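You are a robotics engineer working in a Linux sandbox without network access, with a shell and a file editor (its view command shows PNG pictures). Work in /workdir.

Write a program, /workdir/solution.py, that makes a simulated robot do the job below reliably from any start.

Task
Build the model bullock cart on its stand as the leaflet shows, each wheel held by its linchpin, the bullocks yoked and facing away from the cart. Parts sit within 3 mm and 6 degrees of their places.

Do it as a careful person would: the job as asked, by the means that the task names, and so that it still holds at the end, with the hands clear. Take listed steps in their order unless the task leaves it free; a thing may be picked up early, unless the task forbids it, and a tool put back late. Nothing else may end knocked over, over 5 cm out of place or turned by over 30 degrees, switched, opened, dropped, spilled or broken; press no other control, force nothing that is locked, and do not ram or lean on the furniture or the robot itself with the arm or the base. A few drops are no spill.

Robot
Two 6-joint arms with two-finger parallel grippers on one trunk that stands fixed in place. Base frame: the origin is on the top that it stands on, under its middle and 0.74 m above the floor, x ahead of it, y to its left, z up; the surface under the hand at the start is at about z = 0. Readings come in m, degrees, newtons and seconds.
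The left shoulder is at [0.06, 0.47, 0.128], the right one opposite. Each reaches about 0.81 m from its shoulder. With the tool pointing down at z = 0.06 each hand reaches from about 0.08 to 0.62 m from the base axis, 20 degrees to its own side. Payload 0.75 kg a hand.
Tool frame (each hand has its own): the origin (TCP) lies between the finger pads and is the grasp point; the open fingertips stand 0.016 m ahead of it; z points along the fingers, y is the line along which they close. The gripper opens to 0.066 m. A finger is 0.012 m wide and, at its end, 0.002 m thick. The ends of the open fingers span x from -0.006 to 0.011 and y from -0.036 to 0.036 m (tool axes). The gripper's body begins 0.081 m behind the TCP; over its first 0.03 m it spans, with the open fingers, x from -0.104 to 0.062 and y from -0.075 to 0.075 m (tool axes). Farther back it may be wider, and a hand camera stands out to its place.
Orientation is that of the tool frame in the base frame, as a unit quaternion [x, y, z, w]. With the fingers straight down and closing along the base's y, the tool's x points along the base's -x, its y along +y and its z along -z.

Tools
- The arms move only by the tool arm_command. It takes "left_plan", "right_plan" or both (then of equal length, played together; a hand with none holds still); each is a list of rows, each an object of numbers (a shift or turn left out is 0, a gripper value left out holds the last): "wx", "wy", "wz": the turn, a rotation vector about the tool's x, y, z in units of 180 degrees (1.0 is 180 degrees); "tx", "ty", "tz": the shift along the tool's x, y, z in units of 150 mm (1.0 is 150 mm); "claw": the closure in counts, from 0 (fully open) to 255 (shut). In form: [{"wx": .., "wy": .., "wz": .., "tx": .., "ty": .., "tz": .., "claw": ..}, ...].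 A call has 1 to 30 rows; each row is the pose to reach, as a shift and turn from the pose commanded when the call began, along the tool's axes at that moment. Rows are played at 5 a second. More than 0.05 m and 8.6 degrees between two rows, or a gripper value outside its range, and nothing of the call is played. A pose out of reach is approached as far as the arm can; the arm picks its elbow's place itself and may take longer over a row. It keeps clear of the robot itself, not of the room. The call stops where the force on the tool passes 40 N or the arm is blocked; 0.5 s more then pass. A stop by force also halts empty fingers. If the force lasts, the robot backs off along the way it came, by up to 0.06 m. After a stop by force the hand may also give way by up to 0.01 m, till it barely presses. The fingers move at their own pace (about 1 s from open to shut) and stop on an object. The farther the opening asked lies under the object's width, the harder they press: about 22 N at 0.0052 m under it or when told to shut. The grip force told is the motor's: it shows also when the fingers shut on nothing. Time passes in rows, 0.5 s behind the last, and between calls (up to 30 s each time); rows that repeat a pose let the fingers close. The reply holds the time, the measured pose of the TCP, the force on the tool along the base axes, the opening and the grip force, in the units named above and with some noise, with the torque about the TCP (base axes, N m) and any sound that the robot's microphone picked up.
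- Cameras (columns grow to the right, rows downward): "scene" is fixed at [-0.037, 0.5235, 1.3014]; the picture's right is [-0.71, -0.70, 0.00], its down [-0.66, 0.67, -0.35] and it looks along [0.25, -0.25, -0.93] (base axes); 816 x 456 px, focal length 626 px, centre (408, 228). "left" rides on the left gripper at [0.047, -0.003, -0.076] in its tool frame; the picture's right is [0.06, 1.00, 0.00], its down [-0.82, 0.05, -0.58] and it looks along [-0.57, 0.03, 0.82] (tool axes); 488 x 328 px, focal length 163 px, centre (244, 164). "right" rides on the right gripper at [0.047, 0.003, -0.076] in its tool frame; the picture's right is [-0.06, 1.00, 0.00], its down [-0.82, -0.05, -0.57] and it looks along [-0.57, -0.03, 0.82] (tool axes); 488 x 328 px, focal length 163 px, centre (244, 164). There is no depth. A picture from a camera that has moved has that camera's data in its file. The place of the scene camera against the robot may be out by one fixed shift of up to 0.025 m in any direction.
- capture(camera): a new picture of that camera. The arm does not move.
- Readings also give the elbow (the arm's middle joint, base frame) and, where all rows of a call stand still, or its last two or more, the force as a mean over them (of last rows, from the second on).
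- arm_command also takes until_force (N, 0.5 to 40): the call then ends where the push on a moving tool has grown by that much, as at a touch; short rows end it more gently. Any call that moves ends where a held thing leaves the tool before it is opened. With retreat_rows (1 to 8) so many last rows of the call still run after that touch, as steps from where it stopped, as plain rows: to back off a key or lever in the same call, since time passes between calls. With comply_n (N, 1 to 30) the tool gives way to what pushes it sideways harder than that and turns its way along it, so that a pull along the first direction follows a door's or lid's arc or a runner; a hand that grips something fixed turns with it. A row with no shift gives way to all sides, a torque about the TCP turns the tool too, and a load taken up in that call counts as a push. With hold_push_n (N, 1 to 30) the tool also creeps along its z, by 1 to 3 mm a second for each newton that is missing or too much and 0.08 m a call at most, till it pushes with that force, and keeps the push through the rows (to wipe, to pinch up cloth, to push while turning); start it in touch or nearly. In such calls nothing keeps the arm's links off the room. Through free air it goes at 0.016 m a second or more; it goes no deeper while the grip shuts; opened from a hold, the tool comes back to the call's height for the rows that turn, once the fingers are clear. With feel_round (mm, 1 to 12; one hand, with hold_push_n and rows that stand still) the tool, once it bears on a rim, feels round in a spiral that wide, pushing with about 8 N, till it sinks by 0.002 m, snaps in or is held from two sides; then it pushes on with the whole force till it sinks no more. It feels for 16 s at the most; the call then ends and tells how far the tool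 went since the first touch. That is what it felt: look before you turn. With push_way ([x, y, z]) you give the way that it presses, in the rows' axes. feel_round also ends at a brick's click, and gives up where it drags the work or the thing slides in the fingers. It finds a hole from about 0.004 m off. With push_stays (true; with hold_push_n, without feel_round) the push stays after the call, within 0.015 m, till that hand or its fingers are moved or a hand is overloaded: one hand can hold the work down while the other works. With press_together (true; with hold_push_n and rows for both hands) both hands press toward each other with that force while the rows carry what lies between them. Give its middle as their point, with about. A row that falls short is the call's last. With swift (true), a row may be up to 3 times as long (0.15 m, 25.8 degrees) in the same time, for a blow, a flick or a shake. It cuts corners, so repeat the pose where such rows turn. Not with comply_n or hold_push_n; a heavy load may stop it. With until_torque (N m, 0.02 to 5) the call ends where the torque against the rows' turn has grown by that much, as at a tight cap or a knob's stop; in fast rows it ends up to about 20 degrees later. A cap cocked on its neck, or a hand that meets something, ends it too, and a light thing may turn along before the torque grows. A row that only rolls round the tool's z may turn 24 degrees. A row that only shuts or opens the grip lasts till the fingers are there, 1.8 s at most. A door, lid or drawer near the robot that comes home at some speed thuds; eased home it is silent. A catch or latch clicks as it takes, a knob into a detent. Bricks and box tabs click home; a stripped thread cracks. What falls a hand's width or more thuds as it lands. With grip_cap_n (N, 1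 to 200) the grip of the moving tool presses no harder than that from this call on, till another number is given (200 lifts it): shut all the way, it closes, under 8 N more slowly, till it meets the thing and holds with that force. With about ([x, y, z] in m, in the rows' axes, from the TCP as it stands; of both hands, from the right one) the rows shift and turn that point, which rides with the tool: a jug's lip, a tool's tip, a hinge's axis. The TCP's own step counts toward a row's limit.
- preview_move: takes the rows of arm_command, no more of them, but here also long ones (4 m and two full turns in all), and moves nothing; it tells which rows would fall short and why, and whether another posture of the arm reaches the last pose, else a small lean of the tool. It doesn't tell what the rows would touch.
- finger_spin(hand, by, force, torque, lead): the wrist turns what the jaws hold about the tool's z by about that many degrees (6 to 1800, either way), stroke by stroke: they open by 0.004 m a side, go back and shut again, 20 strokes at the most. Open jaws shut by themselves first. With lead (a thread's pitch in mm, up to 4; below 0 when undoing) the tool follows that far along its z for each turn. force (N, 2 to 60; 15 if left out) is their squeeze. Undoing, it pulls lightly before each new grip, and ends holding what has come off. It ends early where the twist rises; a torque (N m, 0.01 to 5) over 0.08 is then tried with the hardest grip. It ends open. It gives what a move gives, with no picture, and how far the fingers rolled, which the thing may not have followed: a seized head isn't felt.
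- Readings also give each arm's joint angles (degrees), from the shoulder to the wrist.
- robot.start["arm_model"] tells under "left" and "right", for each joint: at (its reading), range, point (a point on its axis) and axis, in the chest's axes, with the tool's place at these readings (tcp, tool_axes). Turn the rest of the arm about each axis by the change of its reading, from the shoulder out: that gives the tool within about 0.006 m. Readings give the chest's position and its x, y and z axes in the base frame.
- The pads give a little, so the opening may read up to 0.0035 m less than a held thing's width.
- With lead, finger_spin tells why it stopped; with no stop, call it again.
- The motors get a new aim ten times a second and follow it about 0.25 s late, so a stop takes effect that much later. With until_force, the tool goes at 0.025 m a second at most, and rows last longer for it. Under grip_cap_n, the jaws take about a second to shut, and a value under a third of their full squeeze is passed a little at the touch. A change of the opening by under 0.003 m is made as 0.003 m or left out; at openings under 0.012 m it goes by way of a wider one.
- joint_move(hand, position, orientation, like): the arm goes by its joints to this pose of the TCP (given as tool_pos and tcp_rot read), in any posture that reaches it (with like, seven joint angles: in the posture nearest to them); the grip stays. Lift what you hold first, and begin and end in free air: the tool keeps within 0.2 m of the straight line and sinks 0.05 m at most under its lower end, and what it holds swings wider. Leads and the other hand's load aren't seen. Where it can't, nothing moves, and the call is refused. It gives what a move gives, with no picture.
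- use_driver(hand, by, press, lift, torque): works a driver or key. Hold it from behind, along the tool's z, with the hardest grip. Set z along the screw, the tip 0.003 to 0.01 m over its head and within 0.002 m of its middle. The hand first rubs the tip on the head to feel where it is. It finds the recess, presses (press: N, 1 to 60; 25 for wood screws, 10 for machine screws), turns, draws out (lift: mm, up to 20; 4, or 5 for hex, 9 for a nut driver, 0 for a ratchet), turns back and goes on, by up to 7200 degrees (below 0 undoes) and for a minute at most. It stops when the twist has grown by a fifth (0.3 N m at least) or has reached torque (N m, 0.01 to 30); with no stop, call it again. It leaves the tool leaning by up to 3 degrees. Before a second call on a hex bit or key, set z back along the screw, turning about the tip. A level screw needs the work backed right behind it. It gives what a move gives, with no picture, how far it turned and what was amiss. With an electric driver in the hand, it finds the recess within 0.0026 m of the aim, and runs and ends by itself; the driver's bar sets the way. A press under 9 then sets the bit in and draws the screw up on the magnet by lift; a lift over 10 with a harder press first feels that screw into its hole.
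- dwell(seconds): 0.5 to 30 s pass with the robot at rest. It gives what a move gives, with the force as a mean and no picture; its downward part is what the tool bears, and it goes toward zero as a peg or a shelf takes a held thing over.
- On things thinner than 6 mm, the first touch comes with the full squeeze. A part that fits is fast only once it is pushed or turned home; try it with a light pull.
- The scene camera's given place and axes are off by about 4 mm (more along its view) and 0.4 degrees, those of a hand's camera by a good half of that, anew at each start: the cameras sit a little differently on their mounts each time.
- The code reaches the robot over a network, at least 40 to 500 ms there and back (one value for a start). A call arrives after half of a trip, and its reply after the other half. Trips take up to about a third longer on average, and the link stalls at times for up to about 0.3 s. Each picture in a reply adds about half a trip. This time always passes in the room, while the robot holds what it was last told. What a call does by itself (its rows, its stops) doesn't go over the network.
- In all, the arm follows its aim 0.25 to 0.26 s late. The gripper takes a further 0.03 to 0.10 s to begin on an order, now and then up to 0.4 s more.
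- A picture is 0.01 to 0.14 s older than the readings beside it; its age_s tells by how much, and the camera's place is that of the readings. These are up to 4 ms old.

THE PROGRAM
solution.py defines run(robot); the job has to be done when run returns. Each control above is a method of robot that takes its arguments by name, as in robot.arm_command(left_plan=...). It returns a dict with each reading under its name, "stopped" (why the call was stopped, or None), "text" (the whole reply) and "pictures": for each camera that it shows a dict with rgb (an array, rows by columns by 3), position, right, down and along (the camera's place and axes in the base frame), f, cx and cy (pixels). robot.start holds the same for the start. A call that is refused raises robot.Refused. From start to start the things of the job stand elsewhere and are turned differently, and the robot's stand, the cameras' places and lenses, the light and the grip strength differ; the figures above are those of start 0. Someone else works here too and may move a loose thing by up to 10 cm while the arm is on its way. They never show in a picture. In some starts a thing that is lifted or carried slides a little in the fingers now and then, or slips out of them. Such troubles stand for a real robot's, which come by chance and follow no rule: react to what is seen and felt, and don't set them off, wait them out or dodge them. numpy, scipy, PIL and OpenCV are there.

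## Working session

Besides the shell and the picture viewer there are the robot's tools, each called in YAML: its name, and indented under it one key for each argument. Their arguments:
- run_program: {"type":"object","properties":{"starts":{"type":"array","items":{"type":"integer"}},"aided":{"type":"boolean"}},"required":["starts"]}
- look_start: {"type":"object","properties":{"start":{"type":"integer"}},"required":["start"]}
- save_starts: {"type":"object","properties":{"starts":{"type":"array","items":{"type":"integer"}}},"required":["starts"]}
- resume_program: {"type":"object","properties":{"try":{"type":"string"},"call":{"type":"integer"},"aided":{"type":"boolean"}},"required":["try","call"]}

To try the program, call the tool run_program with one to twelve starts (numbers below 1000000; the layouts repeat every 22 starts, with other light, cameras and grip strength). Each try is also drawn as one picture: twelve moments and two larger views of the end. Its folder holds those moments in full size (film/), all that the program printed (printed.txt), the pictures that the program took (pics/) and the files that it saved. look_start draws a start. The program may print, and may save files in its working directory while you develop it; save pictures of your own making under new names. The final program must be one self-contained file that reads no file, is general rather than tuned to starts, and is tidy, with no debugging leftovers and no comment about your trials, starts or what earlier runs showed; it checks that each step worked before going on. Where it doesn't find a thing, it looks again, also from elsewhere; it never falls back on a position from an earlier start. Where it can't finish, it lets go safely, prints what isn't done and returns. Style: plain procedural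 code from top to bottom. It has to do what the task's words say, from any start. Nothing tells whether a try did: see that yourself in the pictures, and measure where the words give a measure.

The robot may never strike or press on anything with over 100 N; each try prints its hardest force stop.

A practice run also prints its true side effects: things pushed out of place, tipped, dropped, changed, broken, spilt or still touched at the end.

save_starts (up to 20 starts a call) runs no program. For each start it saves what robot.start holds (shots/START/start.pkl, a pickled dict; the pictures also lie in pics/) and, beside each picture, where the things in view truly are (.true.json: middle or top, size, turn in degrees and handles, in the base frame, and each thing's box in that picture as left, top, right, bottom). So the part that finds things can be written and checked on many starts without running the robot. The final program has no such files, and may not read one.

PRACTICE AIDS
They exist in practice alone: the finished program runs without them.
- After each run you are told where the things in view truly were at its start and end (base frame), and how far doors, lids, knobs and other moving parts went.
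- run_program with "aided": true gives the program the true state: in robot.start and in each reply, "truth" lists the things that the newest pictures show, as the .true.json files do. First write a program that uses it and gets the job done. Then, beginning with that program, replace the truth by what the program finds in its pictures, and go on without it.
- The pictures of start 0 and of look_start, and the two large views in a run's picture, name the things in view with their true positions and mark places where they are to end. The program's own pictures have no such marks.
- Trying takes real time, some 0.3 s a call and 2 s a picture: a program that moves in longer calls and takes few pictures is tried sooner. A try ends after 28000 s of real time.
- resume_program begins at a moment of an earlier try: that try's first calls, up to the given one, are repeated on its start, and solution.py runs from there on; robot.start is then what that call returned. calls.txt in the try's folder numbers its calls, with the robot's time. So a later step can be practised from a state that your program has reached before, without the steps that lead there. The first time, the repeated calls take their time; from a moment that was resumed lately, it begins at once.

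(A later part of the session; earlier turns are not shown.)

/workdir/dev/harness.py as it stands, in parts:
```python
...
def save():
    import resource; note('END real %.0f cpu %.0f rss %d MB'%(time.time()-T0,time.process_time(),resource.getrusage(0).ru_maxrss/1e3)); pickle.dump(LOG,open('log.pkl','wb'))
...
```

run_program:
  starts: [200,201,202,203,204,205,206,207,208,209,210,211]
  aided: false

```text
start 200: the program ran to its end; ended at 1725 s after 867 calls; force stops 0; side effects: none; picture: runs/108_start200/film.png
truly, at the start (base frame, m): cart stand middle [0.316, 0.207, 0.04], turned -85.0 degrees; cart wheel middle [0.405, 0.525, 0.044], turned 0.0 degrees; brass linchpin middle [0.209, 0.56, 0.02], turned -42.0 degrees; cart side rail middle [0.411, -0.116, 0.026], turned -89.0 degrees; cart wheel middle [0.405, 0.45, 0.044], turned 0.0 degrees; brass linchpin middle [0.195, 0.461, 0.006], turned 5.0 degrees; cart side rail middle [0.412, -0.171, 0.026], turned -89.0 degrees; white toy bullock middle [0.394, 0.37, 0.047], turned -90.0 degrees; black toy bullock middle [0.41, -0.056, 0.047], turned -89.0 degrees; cart bed middle [0.344, 0.008, 0.035], turned -89.0 degrees; cart yoke middle [0.261, -0.123, 0.027], turned -89.0 degrees; green peg doll middle [0.233, 0.616, 0.021], turned 3.0 degrees; cart body board middle [0.34, -0.072, 0.011], turned -89.0 degrees; cart leaflet middle [0.605, 0.2, 0.133], turned -90.0 degrees; green cloth middle [0.388, -0.278, 0.024], its own corners [[0.388, -0.267, 0.001], [0.304, -0.326, 0.002], [0.439, -0.246, 0.033], [0.515, -0.295, 0.001]], 17% lying open; cart wheel board middle [0.345, 0.45, 0.007], turned -90.0 degrees
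truly, at the end (base frame, m): cart stand middle [0.316, 0.207, 0.04], turned -85.0 degrees; brass linchpin middle [0.385, 0.152, 0.068], turned -59.0 degrees; cart side rail middle [0.393, 0.191, 0.094], turned 94.0 degrees; cart wheel middle [0.384, 0.168, 0.057], turned -175.0 degrees; white toy bullock middle [0.23, 0.232, 0.051], turned -85.0 degrees; black toy bullock middle [0.237, 0.167, 0.051], turned -85.0 degrees; cart bed middle [0.325, 0.207, 0.081], turned -85.0 degrees; cart yoke middle [0.219, 0.199, 0.085], turned -83.0 degrees; green peg doll middle [0.331, 0.207, 0.093], turned 141.0 degrees; yellow plug middle [0.259, -0.434, 0.02], turned -90.0 degrees; yellow plug middle [0.259, -0.392, 0.02], turned -90.0 degrees; green plug middle [0.259, -0.476, 0.02], turned -90.0 degrees; green plug middle [0.259, -0.518, 0.02], turned -90.0 degrees; cart wheel board middle [0.355, 0.452, 0.007], turned -90.0 degrees; narrow lead board middle [0.355, -0.455, 0.007], turned -90.0 degrees; yellow lead middle [0.381, -0.413, 0.016]
The cart is built.

start 201: the program ran to its end; ended at 2517 s after 1110 calls; force stops 0; side effects: none; picture: runs/108_start201/film.png
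truly, at the start (base frame, m): cart stand middle [0.325, 0.208, 0.04], turned -83.0 degrees; cart wheel middle [0.405, 0.525, 0.044], turned 0.0 degrees; brass linchpin middle [0.214, 0.62, 0.006], turned -34.0 degrees; cart side rail middle [0.375, -0.112, 0.026], turned -89.0 degrees; cart wheel middle [0.405, 0.45, 0.044], turned 0.0 degrees; brass linchpin middle [0.191, 0.448, 0.006], turned 3.0 degrees; cart side rail middle [0.375, -0.167, 0.026], turned -89.0 degrees; white toy bullock middle [0.394, 0.37, 0.047], turned -90.0 degrees; black toy bullock middle [0.374, -0.052, 0.047], turned -89.0 degrees; cart bed middle [0.308, 0.012, 0.035], turned -89.0 degrees; cart yoke middle [0.225, -0.118, 0.027], turned -89.0 degrees; green peg doll middle [0.398, 0.641, 0.021], turned 108.0 degrees; cart body board middle [0.304, -0.068, 0.011], turned -89.0 degrees; green cloth middle [0.388, -0.278, 0.024], its own corners [[0.388, -0.267, 0.001], [0.304, -0.326, 0.002], [0.439, -0.246, 0.033], [0.515, -0.295, 0.001]], 17% lying open; cart leaflet middle [0.6, 0.144, 0.133], turned -91.0 degrees; yellow plug middle [0.259, -0.392, 0.02], turned -90.0 degrees
truly, at the end (base frame, m): cart stand middle [0.325, 0.208, 0.04], turned -83.0 degrees; cart wheel middle [0.384, 0.26, 0.057], turned 7.0 degrees; brass linchpin middle [0.397, 0.156, 0.068], turned -6.0 degrees; cart side rail middle [0.397, 0.239, 0.094], turned 97.0 degrees; cart wheel middle [0.395, 0.172, 0.057], turned -173.0 degrees; cart side rail middle [0.403, 0.196, 0.094], turned 97.0 degrees; white toy bullock middle [0.239, 0.23, 0.051], turned -83.0 degrees; black toy bullock middle [0.247, 0.166, 0.051], turned -83.0 degrees; cart bed middle [0.335, 0.209, 0.081], turned -83.0 degrees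; cart yoke middle [0.229, 0.196, 0.085], turned -83.0 degrees; green peg doll middle [0.34, 0.21, 0.093], turned -115.0 degrees; yellow plug middle [0.259, -0.434, 0.02], turned -90.0 degrees; yellow plug middle [0.259, -0.392, 0.02], turned -90.0 degrees; green plug middle [0.259, -0.476, 0.02], turned -90.0 degrees; green plug middle [0.259, -0.518, 0.02], turned -90.0 degrees; cart wheel board middle [0.355, 0.452, 0.007], turned -89.0 degrees
The cart is built.

start 202: the program ran to its end; ended at 2426 s after 1197 calls; force stops 0; side effects: none; picture: runs/108_start202/film.png
truly, at the start (base frame, m): cart stand middle [0.344, 0.19, 0.04], turned -95.0 degrees; cart wheel middle [0.405, 0.525, 0.044], turned 0.0 degrees; cart side rail middle [0.409, -0.106, 0.026], turned -88.0 degrees; cart wheel middle [0.405, 0.45, 0.044], turned 0.0 degrees; cart side rail middle [0.411, -0.161, 0.026], turned -88.0 degrees; white toy bullock middle [0.394, 0.37, 0.047], turned -90.0 degrees; black toy bullock middle [0.407, -0.046, 0.047], turned -88.0 degrees; cart bed middle [0.34, 0.017, 0.035], turned -88.0 degrees; cart yoke middle [0.26, -0.115, 0.027], turned -88.0 degrees; green peg doll middle [0.194, 0.544, 0.021], turned 98.0 degrees; cart body board middle [0.338, -0.063, 0.011], turned -88.0 degrees; green cloth middle [0.388, -0.278, 0.024], its own corners [[0.387, -0.268, 0.001], [0.304, -0.326, 0.002], [0.439, -0.246, 0.033], [0.515, -0.295, 0.001]], 17% lying open; cart leaflet middle [0.607, 0.204, 0.133], turned -91.0 degrees; yellow plug middle [0.259, -0.392, 0.02], turned -90.0 degrees; yellow lead middle [0.381, -0.413, 0.016]; cart wheel board middle [0.345, 0.45, 0.007], turned -90.0 degrees
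truly, at the end (base frame, m): cart stand middle [0.348, 0.183, 0.04], turned -98.0 degrees; cart wheel middle [0.419, 0.219, 0.057], turned -8.0 degrees; white toy bullock middle [0.27, 0.226, 0.051], turned -98.0 degrees; black toy bullock middle [0.263, 0.162, 0.051], turned -98.0 degrees; cart bed middle [0.358, 0.181, 0.081], turned -98.0 degrees; cart yoke middle [0.252, 0.195, 0.085], turned 83.0 degrees; yellow plug middle [0.259, -0.434, 0.02], turned -90.0 degrees; yellow plug middle [0.259, -0.392, 0.02], turned -90.0 degrees; green plug middle [0.259, -0.476, 0.02], turned -90.0 degrees; cart wheel board middle [0.354, 0.45, 0.007], turned -90.0 degrees; green plug middle [0.259, -0.518, 0.02], turned -90.0 degrees; yellow lead middle [0.381, -0.413, 0.016]; narrow lead board middle [0.355, -0.455, 0.007], turned -90.0 degrees; green lead middle [0.381, -0.497, 0.016]; green cloth middle [0.388, -0.278, 0.024], its own corners [[0.387, -0.268, 0.001], [0.304, -0.326, 0.002], [0.439, -0.246, 0.033], [0.515, -0.295, 0.001]], 17% lying open; white plug middle [0.259, 0.704, 0.02], turned -90.0 degrees
The cart is built.

start 203: the program ran to its end; ended at 2513 s after 1274 calls; force stops 0; side effects: none; picture: runs/108_start203/film.png
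truly, at the start (base frame, m): cart stand middle [0.335, 0.168, 0.04], turned -88.0 degrees; cart wheel middle [0.405, 0.475, 0.044], turned 0.0 degrees; brass linchpin middle [0.247, 0.537, 0.006], turned -101.0 degrees; cart side rail middle [0.365, -0.139, 0.026], turned -79.0 degrees; cart wheel middle [0.405, 0.4, 0.044], turned 0.0 degrees; brass linchpin middle [0.174, 0.415, 0.006], turned 142.0 degrees; cart side rail middle [0.375, -0.193, 0.026], turned -79.0 degrees; white toy bullock middle [0.394, 0.32, 0.047], turned -90.0 degrees; black toy bullock middle [0.353, -0.08, 0.047], turned -79.0 degrees; cart bed middle [0.277, -0.029, 0.035], turned -79.0 degrees; cart yoke middle [0.218, -0.172, 0.027], turned -79.0 degrees; green peg doll middle [0.39, 0.543, 0.021], turned 131.0 degrees; cart body board middle [0.287, -0.108, 0.011], turned -79.0 degrees; cart leaflet middle [0.601, 0.113, 0.133], turned -90.0 degrees; green cloth middle [0.388, -0.328, 0.024], its own corners [[0.388, -0.317, 0.001], [0.304, -0.376, 0.002], [0.439, -0.296, 0.033], [0.515, -0.345, 0.001]], 17% lying open; cart wheel board middle [0.345, 0.4, 0.007], turned -90.0 degrees
truly, at the end (base frame, m): cart stand middle [0.341, 0.159, 0.04], turned -92.0 degrees; cart wheel middle [0.407, 0.202, 0.057], turned 178.0 degrees; brass linchpin middle [0.408, 0.217, 0.068], turned 138.0 degrees; cart side rail middle [0.415, 0.134, 0.094], turned 87.0 degrees; cart wheel middle [0.404, 0.113, 0.057], turned -2.0 degrees; cart side rail middle [0.417, 0.178, 0.094], turned -92.0 degrees; white toy bullock middle [0.259, 0.194, 0.051], turned -92.0 degrees; black toy bullock middle [0.257, 0.129, 0.051], turned -92.0 degrees; cart bed middle [0.351, 0.159, 0.081], turned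 -93.0 degrees; cart yoke middle [0.244, 0.163, 0.085], turned -93.0 degrees; green peg doll middle [0.355, 0.158, 0.093], turned -114.0 degrees; yellow plug middle [0.259, -0.442, 0.02], turned -90.0 degrees; yellow plug middle [0.259, -0.484, 0.02], turned -90.0 degrees; green plug middle [0.259, -0.526, 0.02], turned -90.0 degrees; cart wheel board middle [0.345, 0.393, 0.007], turned -90.0 degrees; yellow lead middle [0.381, -0.463, 0.016]
The cart is built.

start 204: the program ran to its end; ended at 2808 s after 1320 calls; force stops 1, the hardest at 47 N; side effects: none; picture: runs/108_start204/film.png
truly, at the start (base frame, m): cart stand middle [0.322, 0.146, 0.04], turned -90.0 degrees; cart wheel middle [0.405, 0.475, 0.044], turned 0.0 degrees; brass linchpin middle [0.215, 0.569, 0.006], turned -89.0 degrees; cart side rail middle [0.395, -0.157, 0.026], turned -88.0 degrees; cart wheel middle [0.405, 0.4, 0.044], turned 0.0 degrees; brass linchpin middle [0.195, 0.435, 0.006], turned -10.0 degrees; cart side rail middle [0.396, -0.212, 0.026], turned -88.0 degrees; white toy bullock middle [0.394, 0.32, 0.047], turned -90.0 degrees; black toy bullock middle [0.392, -0.097, 0.047], turned -88.0 degrees; cart bed middle [0.326, -0.034, 0.035], turned -88.0 degrees; cart yoke middle [0.245, -0.167, 0.027], turned -88.0 degrees; green peg doll middle [0.266, 0.593, 0.021], turned 29.0 degrees; cart body board middle [0.324, -0.115, 0.011], turned -88.0 degrees; green cloth middle [0.388, -0.328, 0.024], its own corners [[0.388, -0.317, 0.001], [0.304, -0.376, 0.002], [0.439, -0.296, 0.033], [0.515, -0.345, 0.001]], 17% lying open; cart leaflet middle [0.605, 0.15, 0.133], turned -90.0 degrees; cart wheel board middle [0.345, 0.4, 0.007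], turned -90.0 degrees
truly, at the end (base frame, m): cart stand middle [0.325, 0.141, 0.04], turned -92.0 degrees; cart wheel middle [0.392, 0.183, 0.057], turned 178.0 degrees; brass linchpin middle [0.389, 0.079, 0.068], turned 69.0 degrees; cart side rail middle [0.399, 0.117, 0.094], turned 88.0 degrees; cart wheel middle [0.389, 0.095, 0.057], turned -2.0 degrees; brass linchpin middle [0.392, 0.198, 0.068], turned -68.0 degrees; cart side rail middle [0.401, 0.161, 0.094], turned -92.0 degrees; white toy bullock middle [0.243, 0.176, 0.051], turned -92.0 degrees; black toy bullock middle [0.242, 0.111, 0.051], turned -91.0 degrees; cart bed middle [0.335, 0.141, 0.081], turned -92.0 degrees; cart yoke middle [0.228, 0.144, 0.085], turned -93.0 degrees; green peg doll middle [0.34, 0.141, 0.093], turned 147.0 degrees; yellow plug middle [0.259, -0.442, 0.02], turned -90.0 degrees; yellow plug middle [0.259, -0.484, 0.02], turned -90.0 degrees; cart wheel board middle [0.345, 0.39, 0.007], turned -90.0 degrees; green plug middle [0.259, -0.526, 0.02], turned -90.0 degrees
The cart is built.

start 205: the program ran to its end; ended at 1615 s after 815 calls; force stops 1, the hardest at 45 N; side effects: none; picture: runs/108_start205/film.png
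truly, at the start (base frame, m): cart stand middle [0.315, 0.193, 0.04], turned -89.0 degrees; cart wheel middle [0.405, 0.525, 0.044], turned 0.0 degrees; brass linchpin middle [0.189, 0.601, 0.006], turned -143.0 degrees; cart side rail middle [0.409, -0.102, 0.026], turned -86.0 degrees; cart wheel middle [0.405, 0.45, 0.044], turned 0.0 degrees; brass linchpin middle [0.265, 0.47, 0.023], turned -90.0 degrees; cart side rail middle [0.412, -0.157, 0.026], turned -86.0 degrees; white toy bullock middle [0.394, 0.37, 0.047], turned -90.0 degrees; black toy bullock middle [0.404, -0.042, 0.047], turned -86.0 degrees; cart bed middle [0.335, 0.018, 0.035], turned -86.0 degrees; cart yoke middle [0.259, -0.117, 0.027], turned -86.0 degrees; green peg doll middle [0.295, 0.631, 0.021], turned -43.0 degrees; cart body board middle [0.336, -0.062, 0.011], turned -86.0 degrees; green cloth middle [0.388, -0.278, 0.024], its own corners [[0.388, -0.267, 0.001], [0.304, -0.326, 0.002], [0.439, -0.246, 0.033], [0.515, -0.295, 0.001]], 17% lying open; cart leaflet middle [0.601, 0.168, 0.133], turned -89.0 degrees; yellow plug middle [0.259, -0.392, 0.02], turned -90.0 degrees
truly, at the end (base frame, m): cart stand middle [0.315, 0.194, 0.04], turned -89.0 degrees; cart wheel middle [0.38, 0.238, 0.057], turned 1.0 degrees; cart side rail middle [0.391, 0.172, 0.094], turned 91.0 degrees; white toy bullock middle [0.233, 0.225, 0.051], turned -89.0 degrees; black toy bullock middle [0.233, 0.161, 0.051], turned -89.0 degrees; cart bed middle [0.325, 0.193, 0.081], turned -89.0 degrees; cart yoke middle [0.219, 0.192, 0.085], turned -89.0 degrees; green peg doll middle [0.331, 0.194, 0.093], turned 103.0 degrees; yellow plug middle [0.259, -0.434, 0.02], turned -90.0 degrees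; yellow plug middle [0.259, -0.392, 0.02], turned -90.0 degrees; green plug middle [0.259, -0.476, 0.02], turned -90.0 degrees; green plug middle [0.259, -0.518, 0.02], turned -90.0 degrees; cart wheel board middle [0.345, 0.45, 0.007], turned -90.0 degrees; narrow lead board middle [0.355, -0.455, 0.007], turned -90.0 degrees; yellow lead middle [0.381, -0.413, 0.016]; green lead middle [0.381, -0.497, 0.016]
The cart is built.

start 206: the program ran to its end; ended at 2431 s after 1034 calls; force stops 0; side effects: none; picture: runs/108_start206/film.png
truly, at the start (base frame, m): cart stand middle [0.313, 0.203, 0.04], turned -95.0 degrees; cart wheel middle [0.397, 0.523, 0.044], turned 1.0 degrees; brass linchpin middle [0.31, 0.524, 0.02], turned -15.0 degrees; cart side rail middle [0.4, -0.09, 0.026], turned -84.0 degrees; cart wheel middle [0.399, 0.448, 0.044], turned 1.0 degrees; brass linchpin middle [0.258, 0.465, 0.023], turned -89.0 degrees; cart side rail middle [0.406, -0.144, 0.026], turned -84.0 degrees; white toy bullock middle [0.39, 0.368, 0.047], turned -89.0 degrees; black toy bullock middle [0.393, -0.03, 0.047], turned -84.0 degrees; cart bed middle [0.322, 0.028, 0.035], turned -84.0 degrees; cart yoke middle [0.252, -0.11, 0.027], turned -84.0 degrees; green peg doll middle [0.382, 0.611, 0.021], turned -102.0 degrees; cart body board middle [0.326, -0.052, 0.011], turned -84.0 degrees; green cloth middle [0.388, -0.278, 0.024], its own corners [[0.387, -0.268, 0.001], [0.304, -0.326, 0.002], [0.439, -0.246, 0.033], [0.515, -0.295, 0.001]], 17% lying open; cart leaflet middle [0.603, 0.14, 0.133], turned -90.0 degrees; cart wheel board middle [0.339, 0.447, 0.007], turned -89.0 degrees
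truly, at the end (base frame, m): cart stand middle [0.316, 0.198, 0.04], turned -98.0 degrees; cart wheel middle [0.387, 0.233, 0.057], turned 172.0 degrees; cart side rail middle [0.394, 0.208, 0.094], turned 82.0 degrees; cart wheel middle [0.374, 0.145, 0.057], turned -8.0 degrees; brass linchpin middle [0.373, 0.129, 0.068], turned -167.0 degrees; cart side rail middle [0.388, 0.164, 0.094], turned 82.0 degrees; white toy bullock middle [0.238, 0.241, 0.051], turned -98.0 degrees; black toy bullock middle [0.23, 0.178, 0.051], turned -98.0 degrees; cart bed middle [0.326, 0.196, 0.081], turned -98.0 degrees; cart yoke middle [0.221, 0.212, 0.085], turned 83.0 degrees; green peg doll middle [0.331, 0.195, 0.093], turned 98.0 degrees; yellow plug middle [0.259, -0.392, 0.02], turned -90.0 degrees; yellow plug middle [0.259, -0.434, 0.02], turned -90.0 degrees; green plug middle [0.259, -0.476, 0.02], turned -90.0 degrees; green plug middle [0.259, -0.518, 0.02], turned -90.0 degrees; cart wheel board middle [0.342, 0.444, 0.007], turned -89.0 degrees
The cart is built.

start 207: the program ran to its end; ended at 1814 s after 902 calls; force stops 0; side effects: none; picture: runs/108_start207/film.png
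truly, at the start (base frame, m): cart stand middle [0.313, 0.19, 0.04], turned -94.0 degrees; cart wheel middle [0.405, 0.525, 0.044], turned 0.0 degrees; cart side rail middle [0.374, -0.11, 0.026], turned -93.0 degrees; cart wheel middle [0.405, 0.45, 0.044], turned 0.0 degrees; brass linchpin middle [0.185, 0.47, 0.006], turned -142.0 degrees; cart side rail middle [0.371, -0.165, 0.026], turned -93.0 degrees; white toy bullock middle [0.394, 0.37, 0.047], turned -90.0 degrees; black toy bullock middle [0.376, -0.05, 0.047], turned -93.0 degrees; cart bed middle [0.315, 0.018, 0.035], turned -93.0 degrees; cart yoke middle [0.224, -0.107, 0.027], turned -93.0 degrees; green peg doll middle [0.265, 0.4, 0.025], turned -90.0 degrees; cart leaflet middle [0.606, 0.207, 0.133], turned -89.0 degrees; cart body board middle [0.306, -0.061, 0.011], turned -93.0 degrees; green cloth middle [0.388, -0.278, 0.024], its own corners [[0.388, -0.267, 0.001], [0.304, -0.326, 0.002], [0.439, -0.246, 0.033], [0.515, -0.295, 0.001]], 17% lying open; cart wheel board middle [0.345, 0.45, 0.007], turned -90.0 degrees; yellow plug middle [0.259, -0.392, 0.02], turned -90.0 degrees
truly, at the end (base frame, m): cart stand middle [0.313, 0.19, 0.04], turned -94.0 degrees; cart wheel middle [0.381, 0.229, 0.057], turned -4.0 degrees; cart side rail middle [0.391, 0.206, 0.094], turned 86.0 degrees; cart wheel middle [0.375, 0.141, 0.057], turned -4.0 degrees; brass linchpin middle [0.374, 0.125, 0.068], turned 24.0 degrees; cart side rail middle [0.387, 0.163, 0.094], turned -94.0 degrees; white toy bullock middle [0.233, 0.228, 0.051], turned -94.0 degrees; black toy bullock middle [0.229, 0.164, 0.051], turned -94.0 degrees; cart bed middle [0.323, 0.189, 0.081], turned -94.0 degrees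; cart yoke middle [0.217, 0.197, 0.085], turned -94.0 degrees; green peg doll middle [0.328, 0.188, 0.093], turned 118.0 degrees; yellow plug middle [0.259, -0.434, 0.02], turned -90.0 degrees; yellow plug middle [0.259, -0.392, 0.02], turned -90.0 degrees; green plug middle [0.259, -0.476, 0.02], turned -90.0 degrees; green plug middle [0.259, -0.518, 0.02], turned -90.0 degrees; cart wheel board middle [0.354, 0.451, 0.007], turned -90.0 degrees
The cart is built.

start 208: the program ran to its end; ended at 1657 s after 858 calls; force stops 0; side effects: none; picture: runs/108_start208/film.png
truly, at the start (base frame, m): cart stand middle [0.305, 0.194, 0.04], turned 84.0 degrees; cart wheel middle [0.405, 0.525, 0.044], turned 0.0 degrees; brass linchpin middle [0.173, 0.568, 0.006], turned 2.0 degrees; cart side rail middle [0.423, -0.112, 0.026], turned -90.0 degrees; cart wheel middle [0.405, 0.45, 0.044], turned 0.0 degrees; brass linchpin middle [0.192, 0.439, 0.006], turned 0.0 degrees; cart side rail middle [0.423, -0.167, 0.026], turned -90.0 degrees; white toy bullock middle [0.394, 0.37, 0.047], turned -90.0 degrees; black toy bullock middle [0.422, -0.052, 0.047], turned -90.0 degrees; cart bed middle [0.357, 0.013, 0.035], turned -90.0 degrees; cart yoke middle [0.273, -0.118, 0.027], turned -90.0 degrees; green peg doll middle [0.265, 0.4, 0.025], turned -90.0 degrees; cart leaflet middle [0.613, 0.182, 0.133], turned -90.0 degrees; cart body board middle [0.352, -0.067, 0.011], turned -90.0 degrees; cart wheel board middle [0.345, 0.45, 0.007], turned -90.0 degrees; green cloth middle [0.388, -0.278, 0.024], its own corners [[0.388, -0.267, 0.001], [0.304, -0.326, 0.002], [0.439, -0.246, 0.033], [0.515, -0.295, 0.001]], 17% lying open
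truly, at the end (base frame, m): cart stand middle [0.305, 0.194, 0.04], turned 84.0 degrees; cart wheel middle [0.236, 0.157, 0.057], turned 174.0 degrees; brass linchpin middle [0.247, 0.26, 0.068], turned 126.0 degrees; cart side rail middle [0.228, 0.18, 0.094], turned -96.0 degrees; cart wheel middle [0.245, 0.245, 0.057], turned 174.0 degrees; cart side rail middle [0.232, 0.224, 0.094], turned -96.0 degrees; white toy bullock middle [0.383, 0.153, 0.051], turned 84.0 degrees; black toy bullock middle [0.391, 0.217, 0.051], turned 84.0 degrees; cart bed middle [0.295, 0.195, 0.081], turned 84.0 degrees; cart yoke middle [0.402, 0.184, 0.085], turned -96.0 degrees; green peg doll middle [0.291, 0.196, 0.093], turned -75.0 degrees; yellow plug middle [0.259, -0.434, 0.02], turned -90.0 degrees; yellow plug middle [0.259, -0.392, 0.02], turned -90.0 degrees; green plug middle [0.259, -0.476, 0.02], turned -90.0 degrees; green plug middle [0.259, -0.518, 0.02], turned -90.0 degrees; cart wheel board middle [0.345, 0.45, 0.007], turned -90.0 degrees
The cart is built.

start 209: the program ran to its end; ended at 2736 s after 1281 calls; force stops 0; side effects: none; picture: runs/108_start209/film.png
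truly, at the start (base frame, m): cart stand middle [0.327, 0.206, 0.04], turned -84.0 degrees; cart wheel middle [0.405, 0.525, 0.044], turned 0.0 degrees; brass linchpin middle [0.194, 0.584, 0.006], turned -178.0 degrees; cart side rail middle [0.414, -0.115, 0.026], turned -87.0 degrees; cart wheel middle [0.405, 0.45, 0.044], turned 0.0 degrees; brass linchpin middle [0.191, 0.428, 0.006], turned -141.0 degrees; cart side rail middle [0.416, -0.17, 0.026], turned -87.0 degrees; white toy bullock middle [0.394, 0.37, 0.047], turned -90.0 degrees; black toy bullock middle [0.411, -0.055, 0.047], turned -87.0 degrees; cart bed middle [0.343, 0.007, 0.035], turned -87.0 degrees; cart yoke middle [0.264, -0.127, 0.027], turned -87.0 degrees; green peg doll middle [0.265, 0.4, 0.025], turned -90.0 degrees; cart body board middle [0.342, -0.074, 0.011], turned -87.0 degrees; cart leaflet middle [0.605, 0.2, 0.133], turned -90.0 degrees; cart wheel board middle [0.345, 0.45, 0.007], turned -90.0 degrees; green cloth middle [0.388, -0.278, 0.024], its own corners [[0.388, -0.267, 0.001], [0.304, -0.326, 0.002], [0.439, -0.246, 0.033], [0.515, -0.295, 0.001]], 17% lying open
truly, at the end (base frame, m): cart stand middle [0.327, 0.206, 0.04], turned -84.0 degrees; cart wheel middle [0.396, 0.169, 0.057], turned 6.0 degrees; cart side rail middle [0.4, 0.235, 0.094], turned 96.0 degrees; cart wheel middle [0.387, 0.256, 0.057], turned -174.0 degrees; cart side rail middle [0.405, 0.192, 0.094], turned 96.0 degrees; white toy bullock middle [0.242, 0.229, 0.051], turned -84.0 degrees; black toy bullock middle [0.248, 0.165, 0.051], turned -84.0 degrees; cart bed middle [0.337, 0.207, 0.081], turned -84.0 degrees; cart yoke middle [0.231, 0.195, 0.085], turned 96.0 degrees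; green peg doll middle [0.342, 0.207, 0.093], turned 128.0 degrees; yellow plug middle [0.259, -0.434, 0.02], turned -90.0 degrees; yellow plug middle [0.259, -0.392, 0.02], turned -90.0 degrees; green plug middle [0.259, -0.476, 0.02], turned -90.0 degrees; green plug middle [0.259, -0.518, 0.02], turned -90.0 degrees; cart wheel board middle [0.355, 0.45, 0.007], turned -90.0 degrees; narrow lead board middle [0.355, -0.455, 0.007], turned -90.0 degrees
The cart is built.

start 210: the program ran to its end; ended at 2642 s after 1225 calls; force stops 0; side effects: none; picture: runs/108_start210/film.png
truly, at the start (base frame, m): cart stand middle [0.324, 0.093, 0.04], turned -84.0 degrees; cart wheel middle [0.405, 0.425, 0.044], turned 0.0 degrees; brass linchpin middle [0.187, 0.4, 0.006], turned -125.0 degrees; cart side rail middle [0.369, -0.205, 0.026], turned -89.0 degrees; cart wheel middle [0.405, 0.35, 0.044], turned 0.0 degrees; brass linchpin middle [0.144, 0.342, 0.006], turned -82.0 degrees; cart side rail middle [0.37, -0.26, 0.026], turned -89.0 degrees; white toy bullock middle [0.394, 0.27, 0.047], turned -90.0 degrees; black toy bullock middle [0.366, -0.145, 0.047], turned -89.0 degrees; cart bed middle [0.3, -0.081, 0.035], turned -89.0 degrees; cart yoke middle [0.219, -0.214, 0.027], turned -89.0 degrees; green peg doll middle [0.272, 0.542, 0.021], turned 153.0 degrees; cart body board middle [0.297, -0.162, 0.011], turned -89.0 degrees; cart leaflet middle [0.61, 0.075, 0.133], turned -91.0 degrees; green cloth middle [0.388, -0.378, 0.024], its own corners [[0.388, -0.367, 0.001], [0.304, -0.426, 0.002], [0.44, -0.346, 0.033], [0.515, -0.395, 0.001]], 17% lying open; cart wheel board middle [0.345, 0.35, 0.007], turned -90.0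 degrees
truly, at the end (base frame, m): cart stand middle [0.324, 0.093, 0.04], turned -84.0 degrees; cart wheel middle [0.394, 0.057, 0.057], turned 6.0 degrees; brass linchpin middle [0.382, 0.16, 0.068], turned -26.0 degrees; cart side rail middle [0.401, 0.08, 0.094], turned -84.0 degrees; cart wheel middle [0.384, 0.144, 0.057], turned -174.0 degrees; cart side rail middle [0.396, 0.124, 0.094], turned -84.0 degrees; white toy bullock middle [0.238, 0.116, 0.051], turned -83.0 degrees; black toy bullock middle [0.245, 0.052, 0.051], turned -83.0 degrees; cart bed middle [0.333, 0.095, 0.081], turned -84.0 degrees; cart yoke middle [0.227, 0.084, 0.085], turned -85.0 degrees; green peg doll middle [0.338, 0.095, 0.093], turned -40.0 degrees; yellow plug middle [0.259, -0.492, 0.02], turned -90.0 degrees; yellow plug middle [0.259, -0.534, 0.02], turned -90.0 degrees; green cloth middle [0.388, -0.378, 0.024], its own corners [[0.388, -0.367, 0.001], [0.304, -0.426, 0.002], [0.44, -0.346, 0.033], [0.515, -0.395, 0.001]], 17% lying open; cart wheel board middle [0.358, 0.349, 0.007], turned -90.0 degrees; yellow lead middle [0.381, -0.513, 0.016]
The cart is built.

start 211: the program ran to its end; ended at 2063 s after 981 calls; force stops 0; side effects: none; picture: runs/108_start211/film.png
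truly, at the start (base frame, m): cart stand middle [0.306, 0.157, 0.04], turned -94.0 degrees; cart wheel middle [0.405, 0.475, 0.044], turned 0.0 degrees; cart side rail middle [0.416, -0.147, 0.026], turned -90.0 degrees; cart wheel middle [0.405, 0.4, 0.044], turned 0.0 degrees; cart side rail middle [0.416, -0.202, 0.026], turned -90.0 degrees; white toy bullock middle [0.394, 0.32, 0.047], turned -90.0 degrees; black toy bullock middle [0.416, -0.087, 0.047], turned -90.0 degrees; cart bed middle [0.352, -0.021, 0.035], turned -90.0 degrees; cart yoke middle [0.266, -0.151, 0.027], turned -90.0 degrees; cart body board middle [0.347, -0.101, 0.011], turned -90.0 degrees; green cloth middle [0.388, -0.328, 0.024], its own corners [[0.388, -0.317, 0.001], [0.304, -0.376, 0.002], [0.439, -0.296, 0.033], [0.515, -0.345, 0.001]], 17% lying open; cart leaflet middle [0.605, 0.15, 0.133], turned -90.0 degrees; cart wheel board middle [0.345, 0.4, 0.007], turned -90.0 degrees; yellow plug middle [0.259, -0.442, 0.02], turned -90.0 degrees; yellow lead middle [0.381, -0.463, 0.016]; yellow plug middle [0.259, -0.484, 0.02], turned -90.0 degrees
truly, at the end (base frame, m): cart stand middle [0.305, 0.157, 0.04], turned -94.0 degrees; cart wheel middle [0.373, 0.197, 0.057], turned -4.0 degrees; cart side rail middle [0.379, 0.129, 0.094], turned 86.0 degrees; cart wheel middle [0.367, 0.108, 0.057], turned 176.0 degrees; brass linchpin middle [0.366, 0.093, 0.068], turned -105.0 degrees; cart side rail middle [0.382, 0.173, 0.094], turned 86.0 degrees; white toy bullock middle [0.226, 0.195, 0.051], turned -94.0 degrees; black toy bullock middle [0.221, 0.131, 0.051], turned -94.0 degrees; cart bed middle [0.315, 0.156, 0.081], turned -94.0 degrees; cart yoke middle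 [0.209, 0.164, 0.085], turned -93.0 degrees; green peg doll middle [0.32, 0.156, 0.093], turned 22.0 degrees; yellow plug middle [0.259, -0.442, 0.02], turned -90.0 degrees; yellow plug middle [0.259, -0.484, 0.02], turned -90.0 degrees; green plug middle [0.259, -0.526, 0.02], turned -90.0 degrees; cart wheel board middle [0.355, 0.4, 0.007], turned -90.0 degrees; yellow lead middle [0.381, -0.463, 0.016]
The cart is built.
```

```bash
cd /workdir; cmp solution.py w/final_a.py && echo same; ls runs | grep '^108' ; ls runs/108_start200; ls runs/108_start200/film
```

```text
same
108_start200
108_start201
108_start202
108_start203
108_start204
108_start205
108_start206
108_start207
108_start208
108_start209
108_start210
108_start211
calls.txt
film
film.png
pics
printed.txt
solution.py
00_0s.png
01_44s.png
02_112s.png
03_189s.png
04_276s.png
05_431s.png
06_592s.png
07_859s.png
08_1005s.png
09_1236s.png
10_1446s.png
11_1725s.png
```

View /workdir/runs/108_start202/film.png

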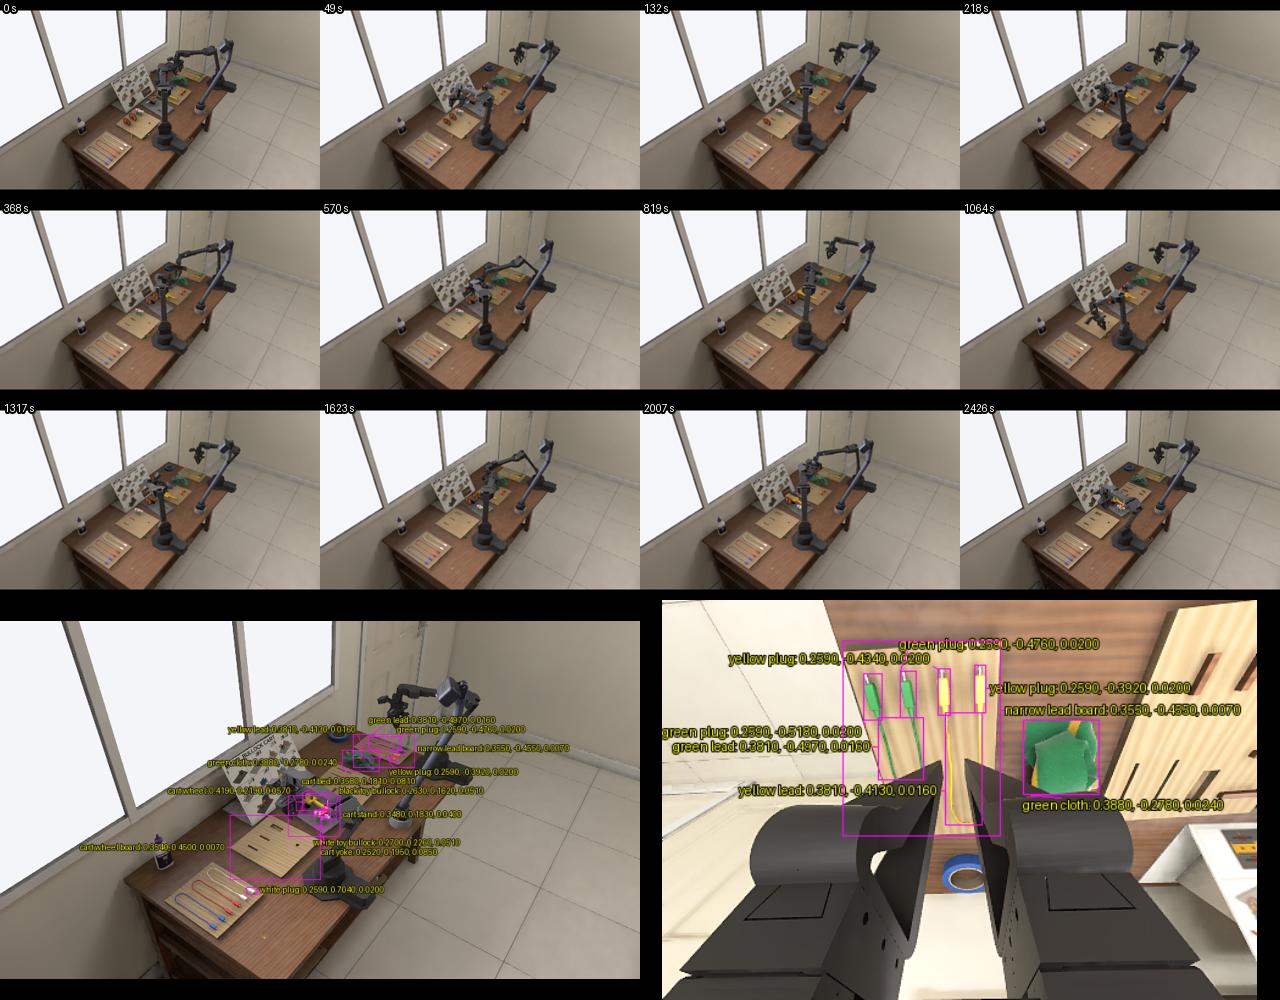

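```bash
cd /workdir; for s in 200 202 205 209; do ls runs/108_start$s/pics | grep png | tail -12 | tr '\n' ' '; echo; tail -5 runs/108_start$s/calls.txt | cut -c1-200; cat runs/108_start$s/printed.txt | tail -5; done; cat src/p9_job.py
```

```text
902_left.png 904_left.png 908_left.png 911_left.png 913_left.png 915_left.png 917_left.png 919_left.png 921_left.png 923_left.png 925_left.png 927_left.png 
863 1716.9 s capture
864 1719.9 s arm_command
865 1720.1 s capture
866 1724.2 s arm_command
867 1725.1 s joint_move
The cart is built.
975_right.png 979_left.png 981_right.png 982_left.png 987_right.png 988_left.png 990_right.png 991_left.png 993_right.png 994_left.png 998_left.png 999_right.png 
1193 2416.9 s capture
1194 2419.1 s arm_command
1195 2419.2 s capture
1196 2424.7 s arm_command
1197 2425.5 s joint_move
The cart is built.
849_left.png 851_left.png 853_left.png 855_left.png 857_left.png 859_left.png 861_left.png 863_left.png 865_left.png 867_left.png 869_left.png 871_left.png 
811 1605.5 s capture
812 1608.5 s arm_command
813 1608.7 s capture
814 1614.4 s arm_command
815 1615.2 s joint_move
The cart is built.
966_left.png 970_left.png 972_right.png 974_right.png 978_left.png 980_right.png 981_left.png 984_right.png 985_left.png 995_right.png 996_left.png 999_right.png 
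1277 2726.8 s capture
1278 2729.3 s arm_command
1279 2729.4 s capture
1280 2735.4 s arm_command
1281 2736.3 s joint_move
The cart is built.


# ---------------------------------------------------------------- the job


def advance(part):
    """Does the next thing that a part needs."""
    for arm in world.arms:
        if arm.held and arm.held is not part:
            set_down(arm)
    for mark in world.landmarks:
        if mark.misses > 1 and (mark is world.stand or part.parent not in world.arms):
            confirm(mark)
    if part.base is world.bed and world.bed.misses > 1:
        check(world.bed)
    elif part.parent in world.arms:
        goal, grip = plan_held(part.parent, part)
        if grip:
            hand_over(part.parent, part, grip)
        else:
            seat(part.parent, part, goal)
    else:
        confirm(part)
        if is_seated(part):
            rest_on_base(part)
            check(part)
        if board_holding(part):
            work_loose(part, board_holding(part))
        elif not part.done:
            pick(part)


def build():
    """Works through the parts in their order. At every third setback a part is laid down and the cart looked over."""
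    for _ in range(400):
        part = next((part for part in world.parts if not part.done), None)
        if not part:
            return
        try:
            advance(part)
        except (Setback, Loss, world.robot.Refused) as setback:
            say(setback)
            part.tries += 1
            if part.tries > 23:
                raise Defeat(setback) from None
            if part.tries % 3 == 0:
                with suppress(Setback, Loss):
                    if part.parent in world.arms:
                        set_down(part.parent)
                    if part.tries % 6 == 0 and not any(arm.held for arm in world.arms):
                        survey()
                    review()
        checkpoint(part.name + " done" * part.done)
    raise Defeat("the work makes no headway")


def review():
    """Looks once more at all that has been built."""
    for part in filter(attrgetter("done"), world.parts):
        disturb(part, 0.5)
        with suppress(Setback):
            check(part)
    note("review", [part.name for part in world.parts if not part.done])


def run(robot):
    set_up(robot)
    list_things()
    try:
        survey()
        checkpoint("survey")
        for _ in range(3):
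            build()
            review()
            if all(part.done for part in world.parts):
                break
    except (Trouble, robot.Refused) as trouble:
        print("Stopped:", trouble)
    for arm in world.arms * 3:
        with suppress(Trouble, robot.Refused):
            if arm.held:
                set_down(arm)
            park(arm)
    left = [part.name for part in world.parts if part.askew or not part.done]
    print("Not in place: " + ", ".join(left) if left else "The cart is built.")
```

```bash
cd /workdir; cat > w/lastpics.py <<'EOF'
import sys,glob,os,re
from PIL import Image, ImageDraw
run=sys.argv[1]; out=sys.argv[2]; n=int(sys.argv[3]); starts=sys.argv[4:]
rows=[]
for s in starts:
    fs=sorted([f for f in glob.glob(f'runs/{run}_start{s}/pics/*.png') if 'scene' not in f],key=lambda f:int(os.path.basename(f).split('_')[0]))
    rows.append((s,fs[-n:]))
W,H=488,328
cols=4
import math
tot=sum(math.ceil(len(f)/cols) for s,f in rows)
im=Image.new('RGB',(W*cols,H*tot))
y=0
for s,fs in rows:
    for i,f in enumerate(fs):
        p=Image.open(f).convert('RGB'); d=ImageDraw.Draw(p); d.text((4,4),f'{s} {os.path.basename(f)}',fill=(255,0,255))
        im.paste(p,((i%cols)*W,(y+i//cols)*H))
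    y+=math.ceil(len(fs)/cols)
im.save(out)
EOF
python3 w/lastpics.py 108 /tmp/lp.png 16 202
```

```text
(no output)
```

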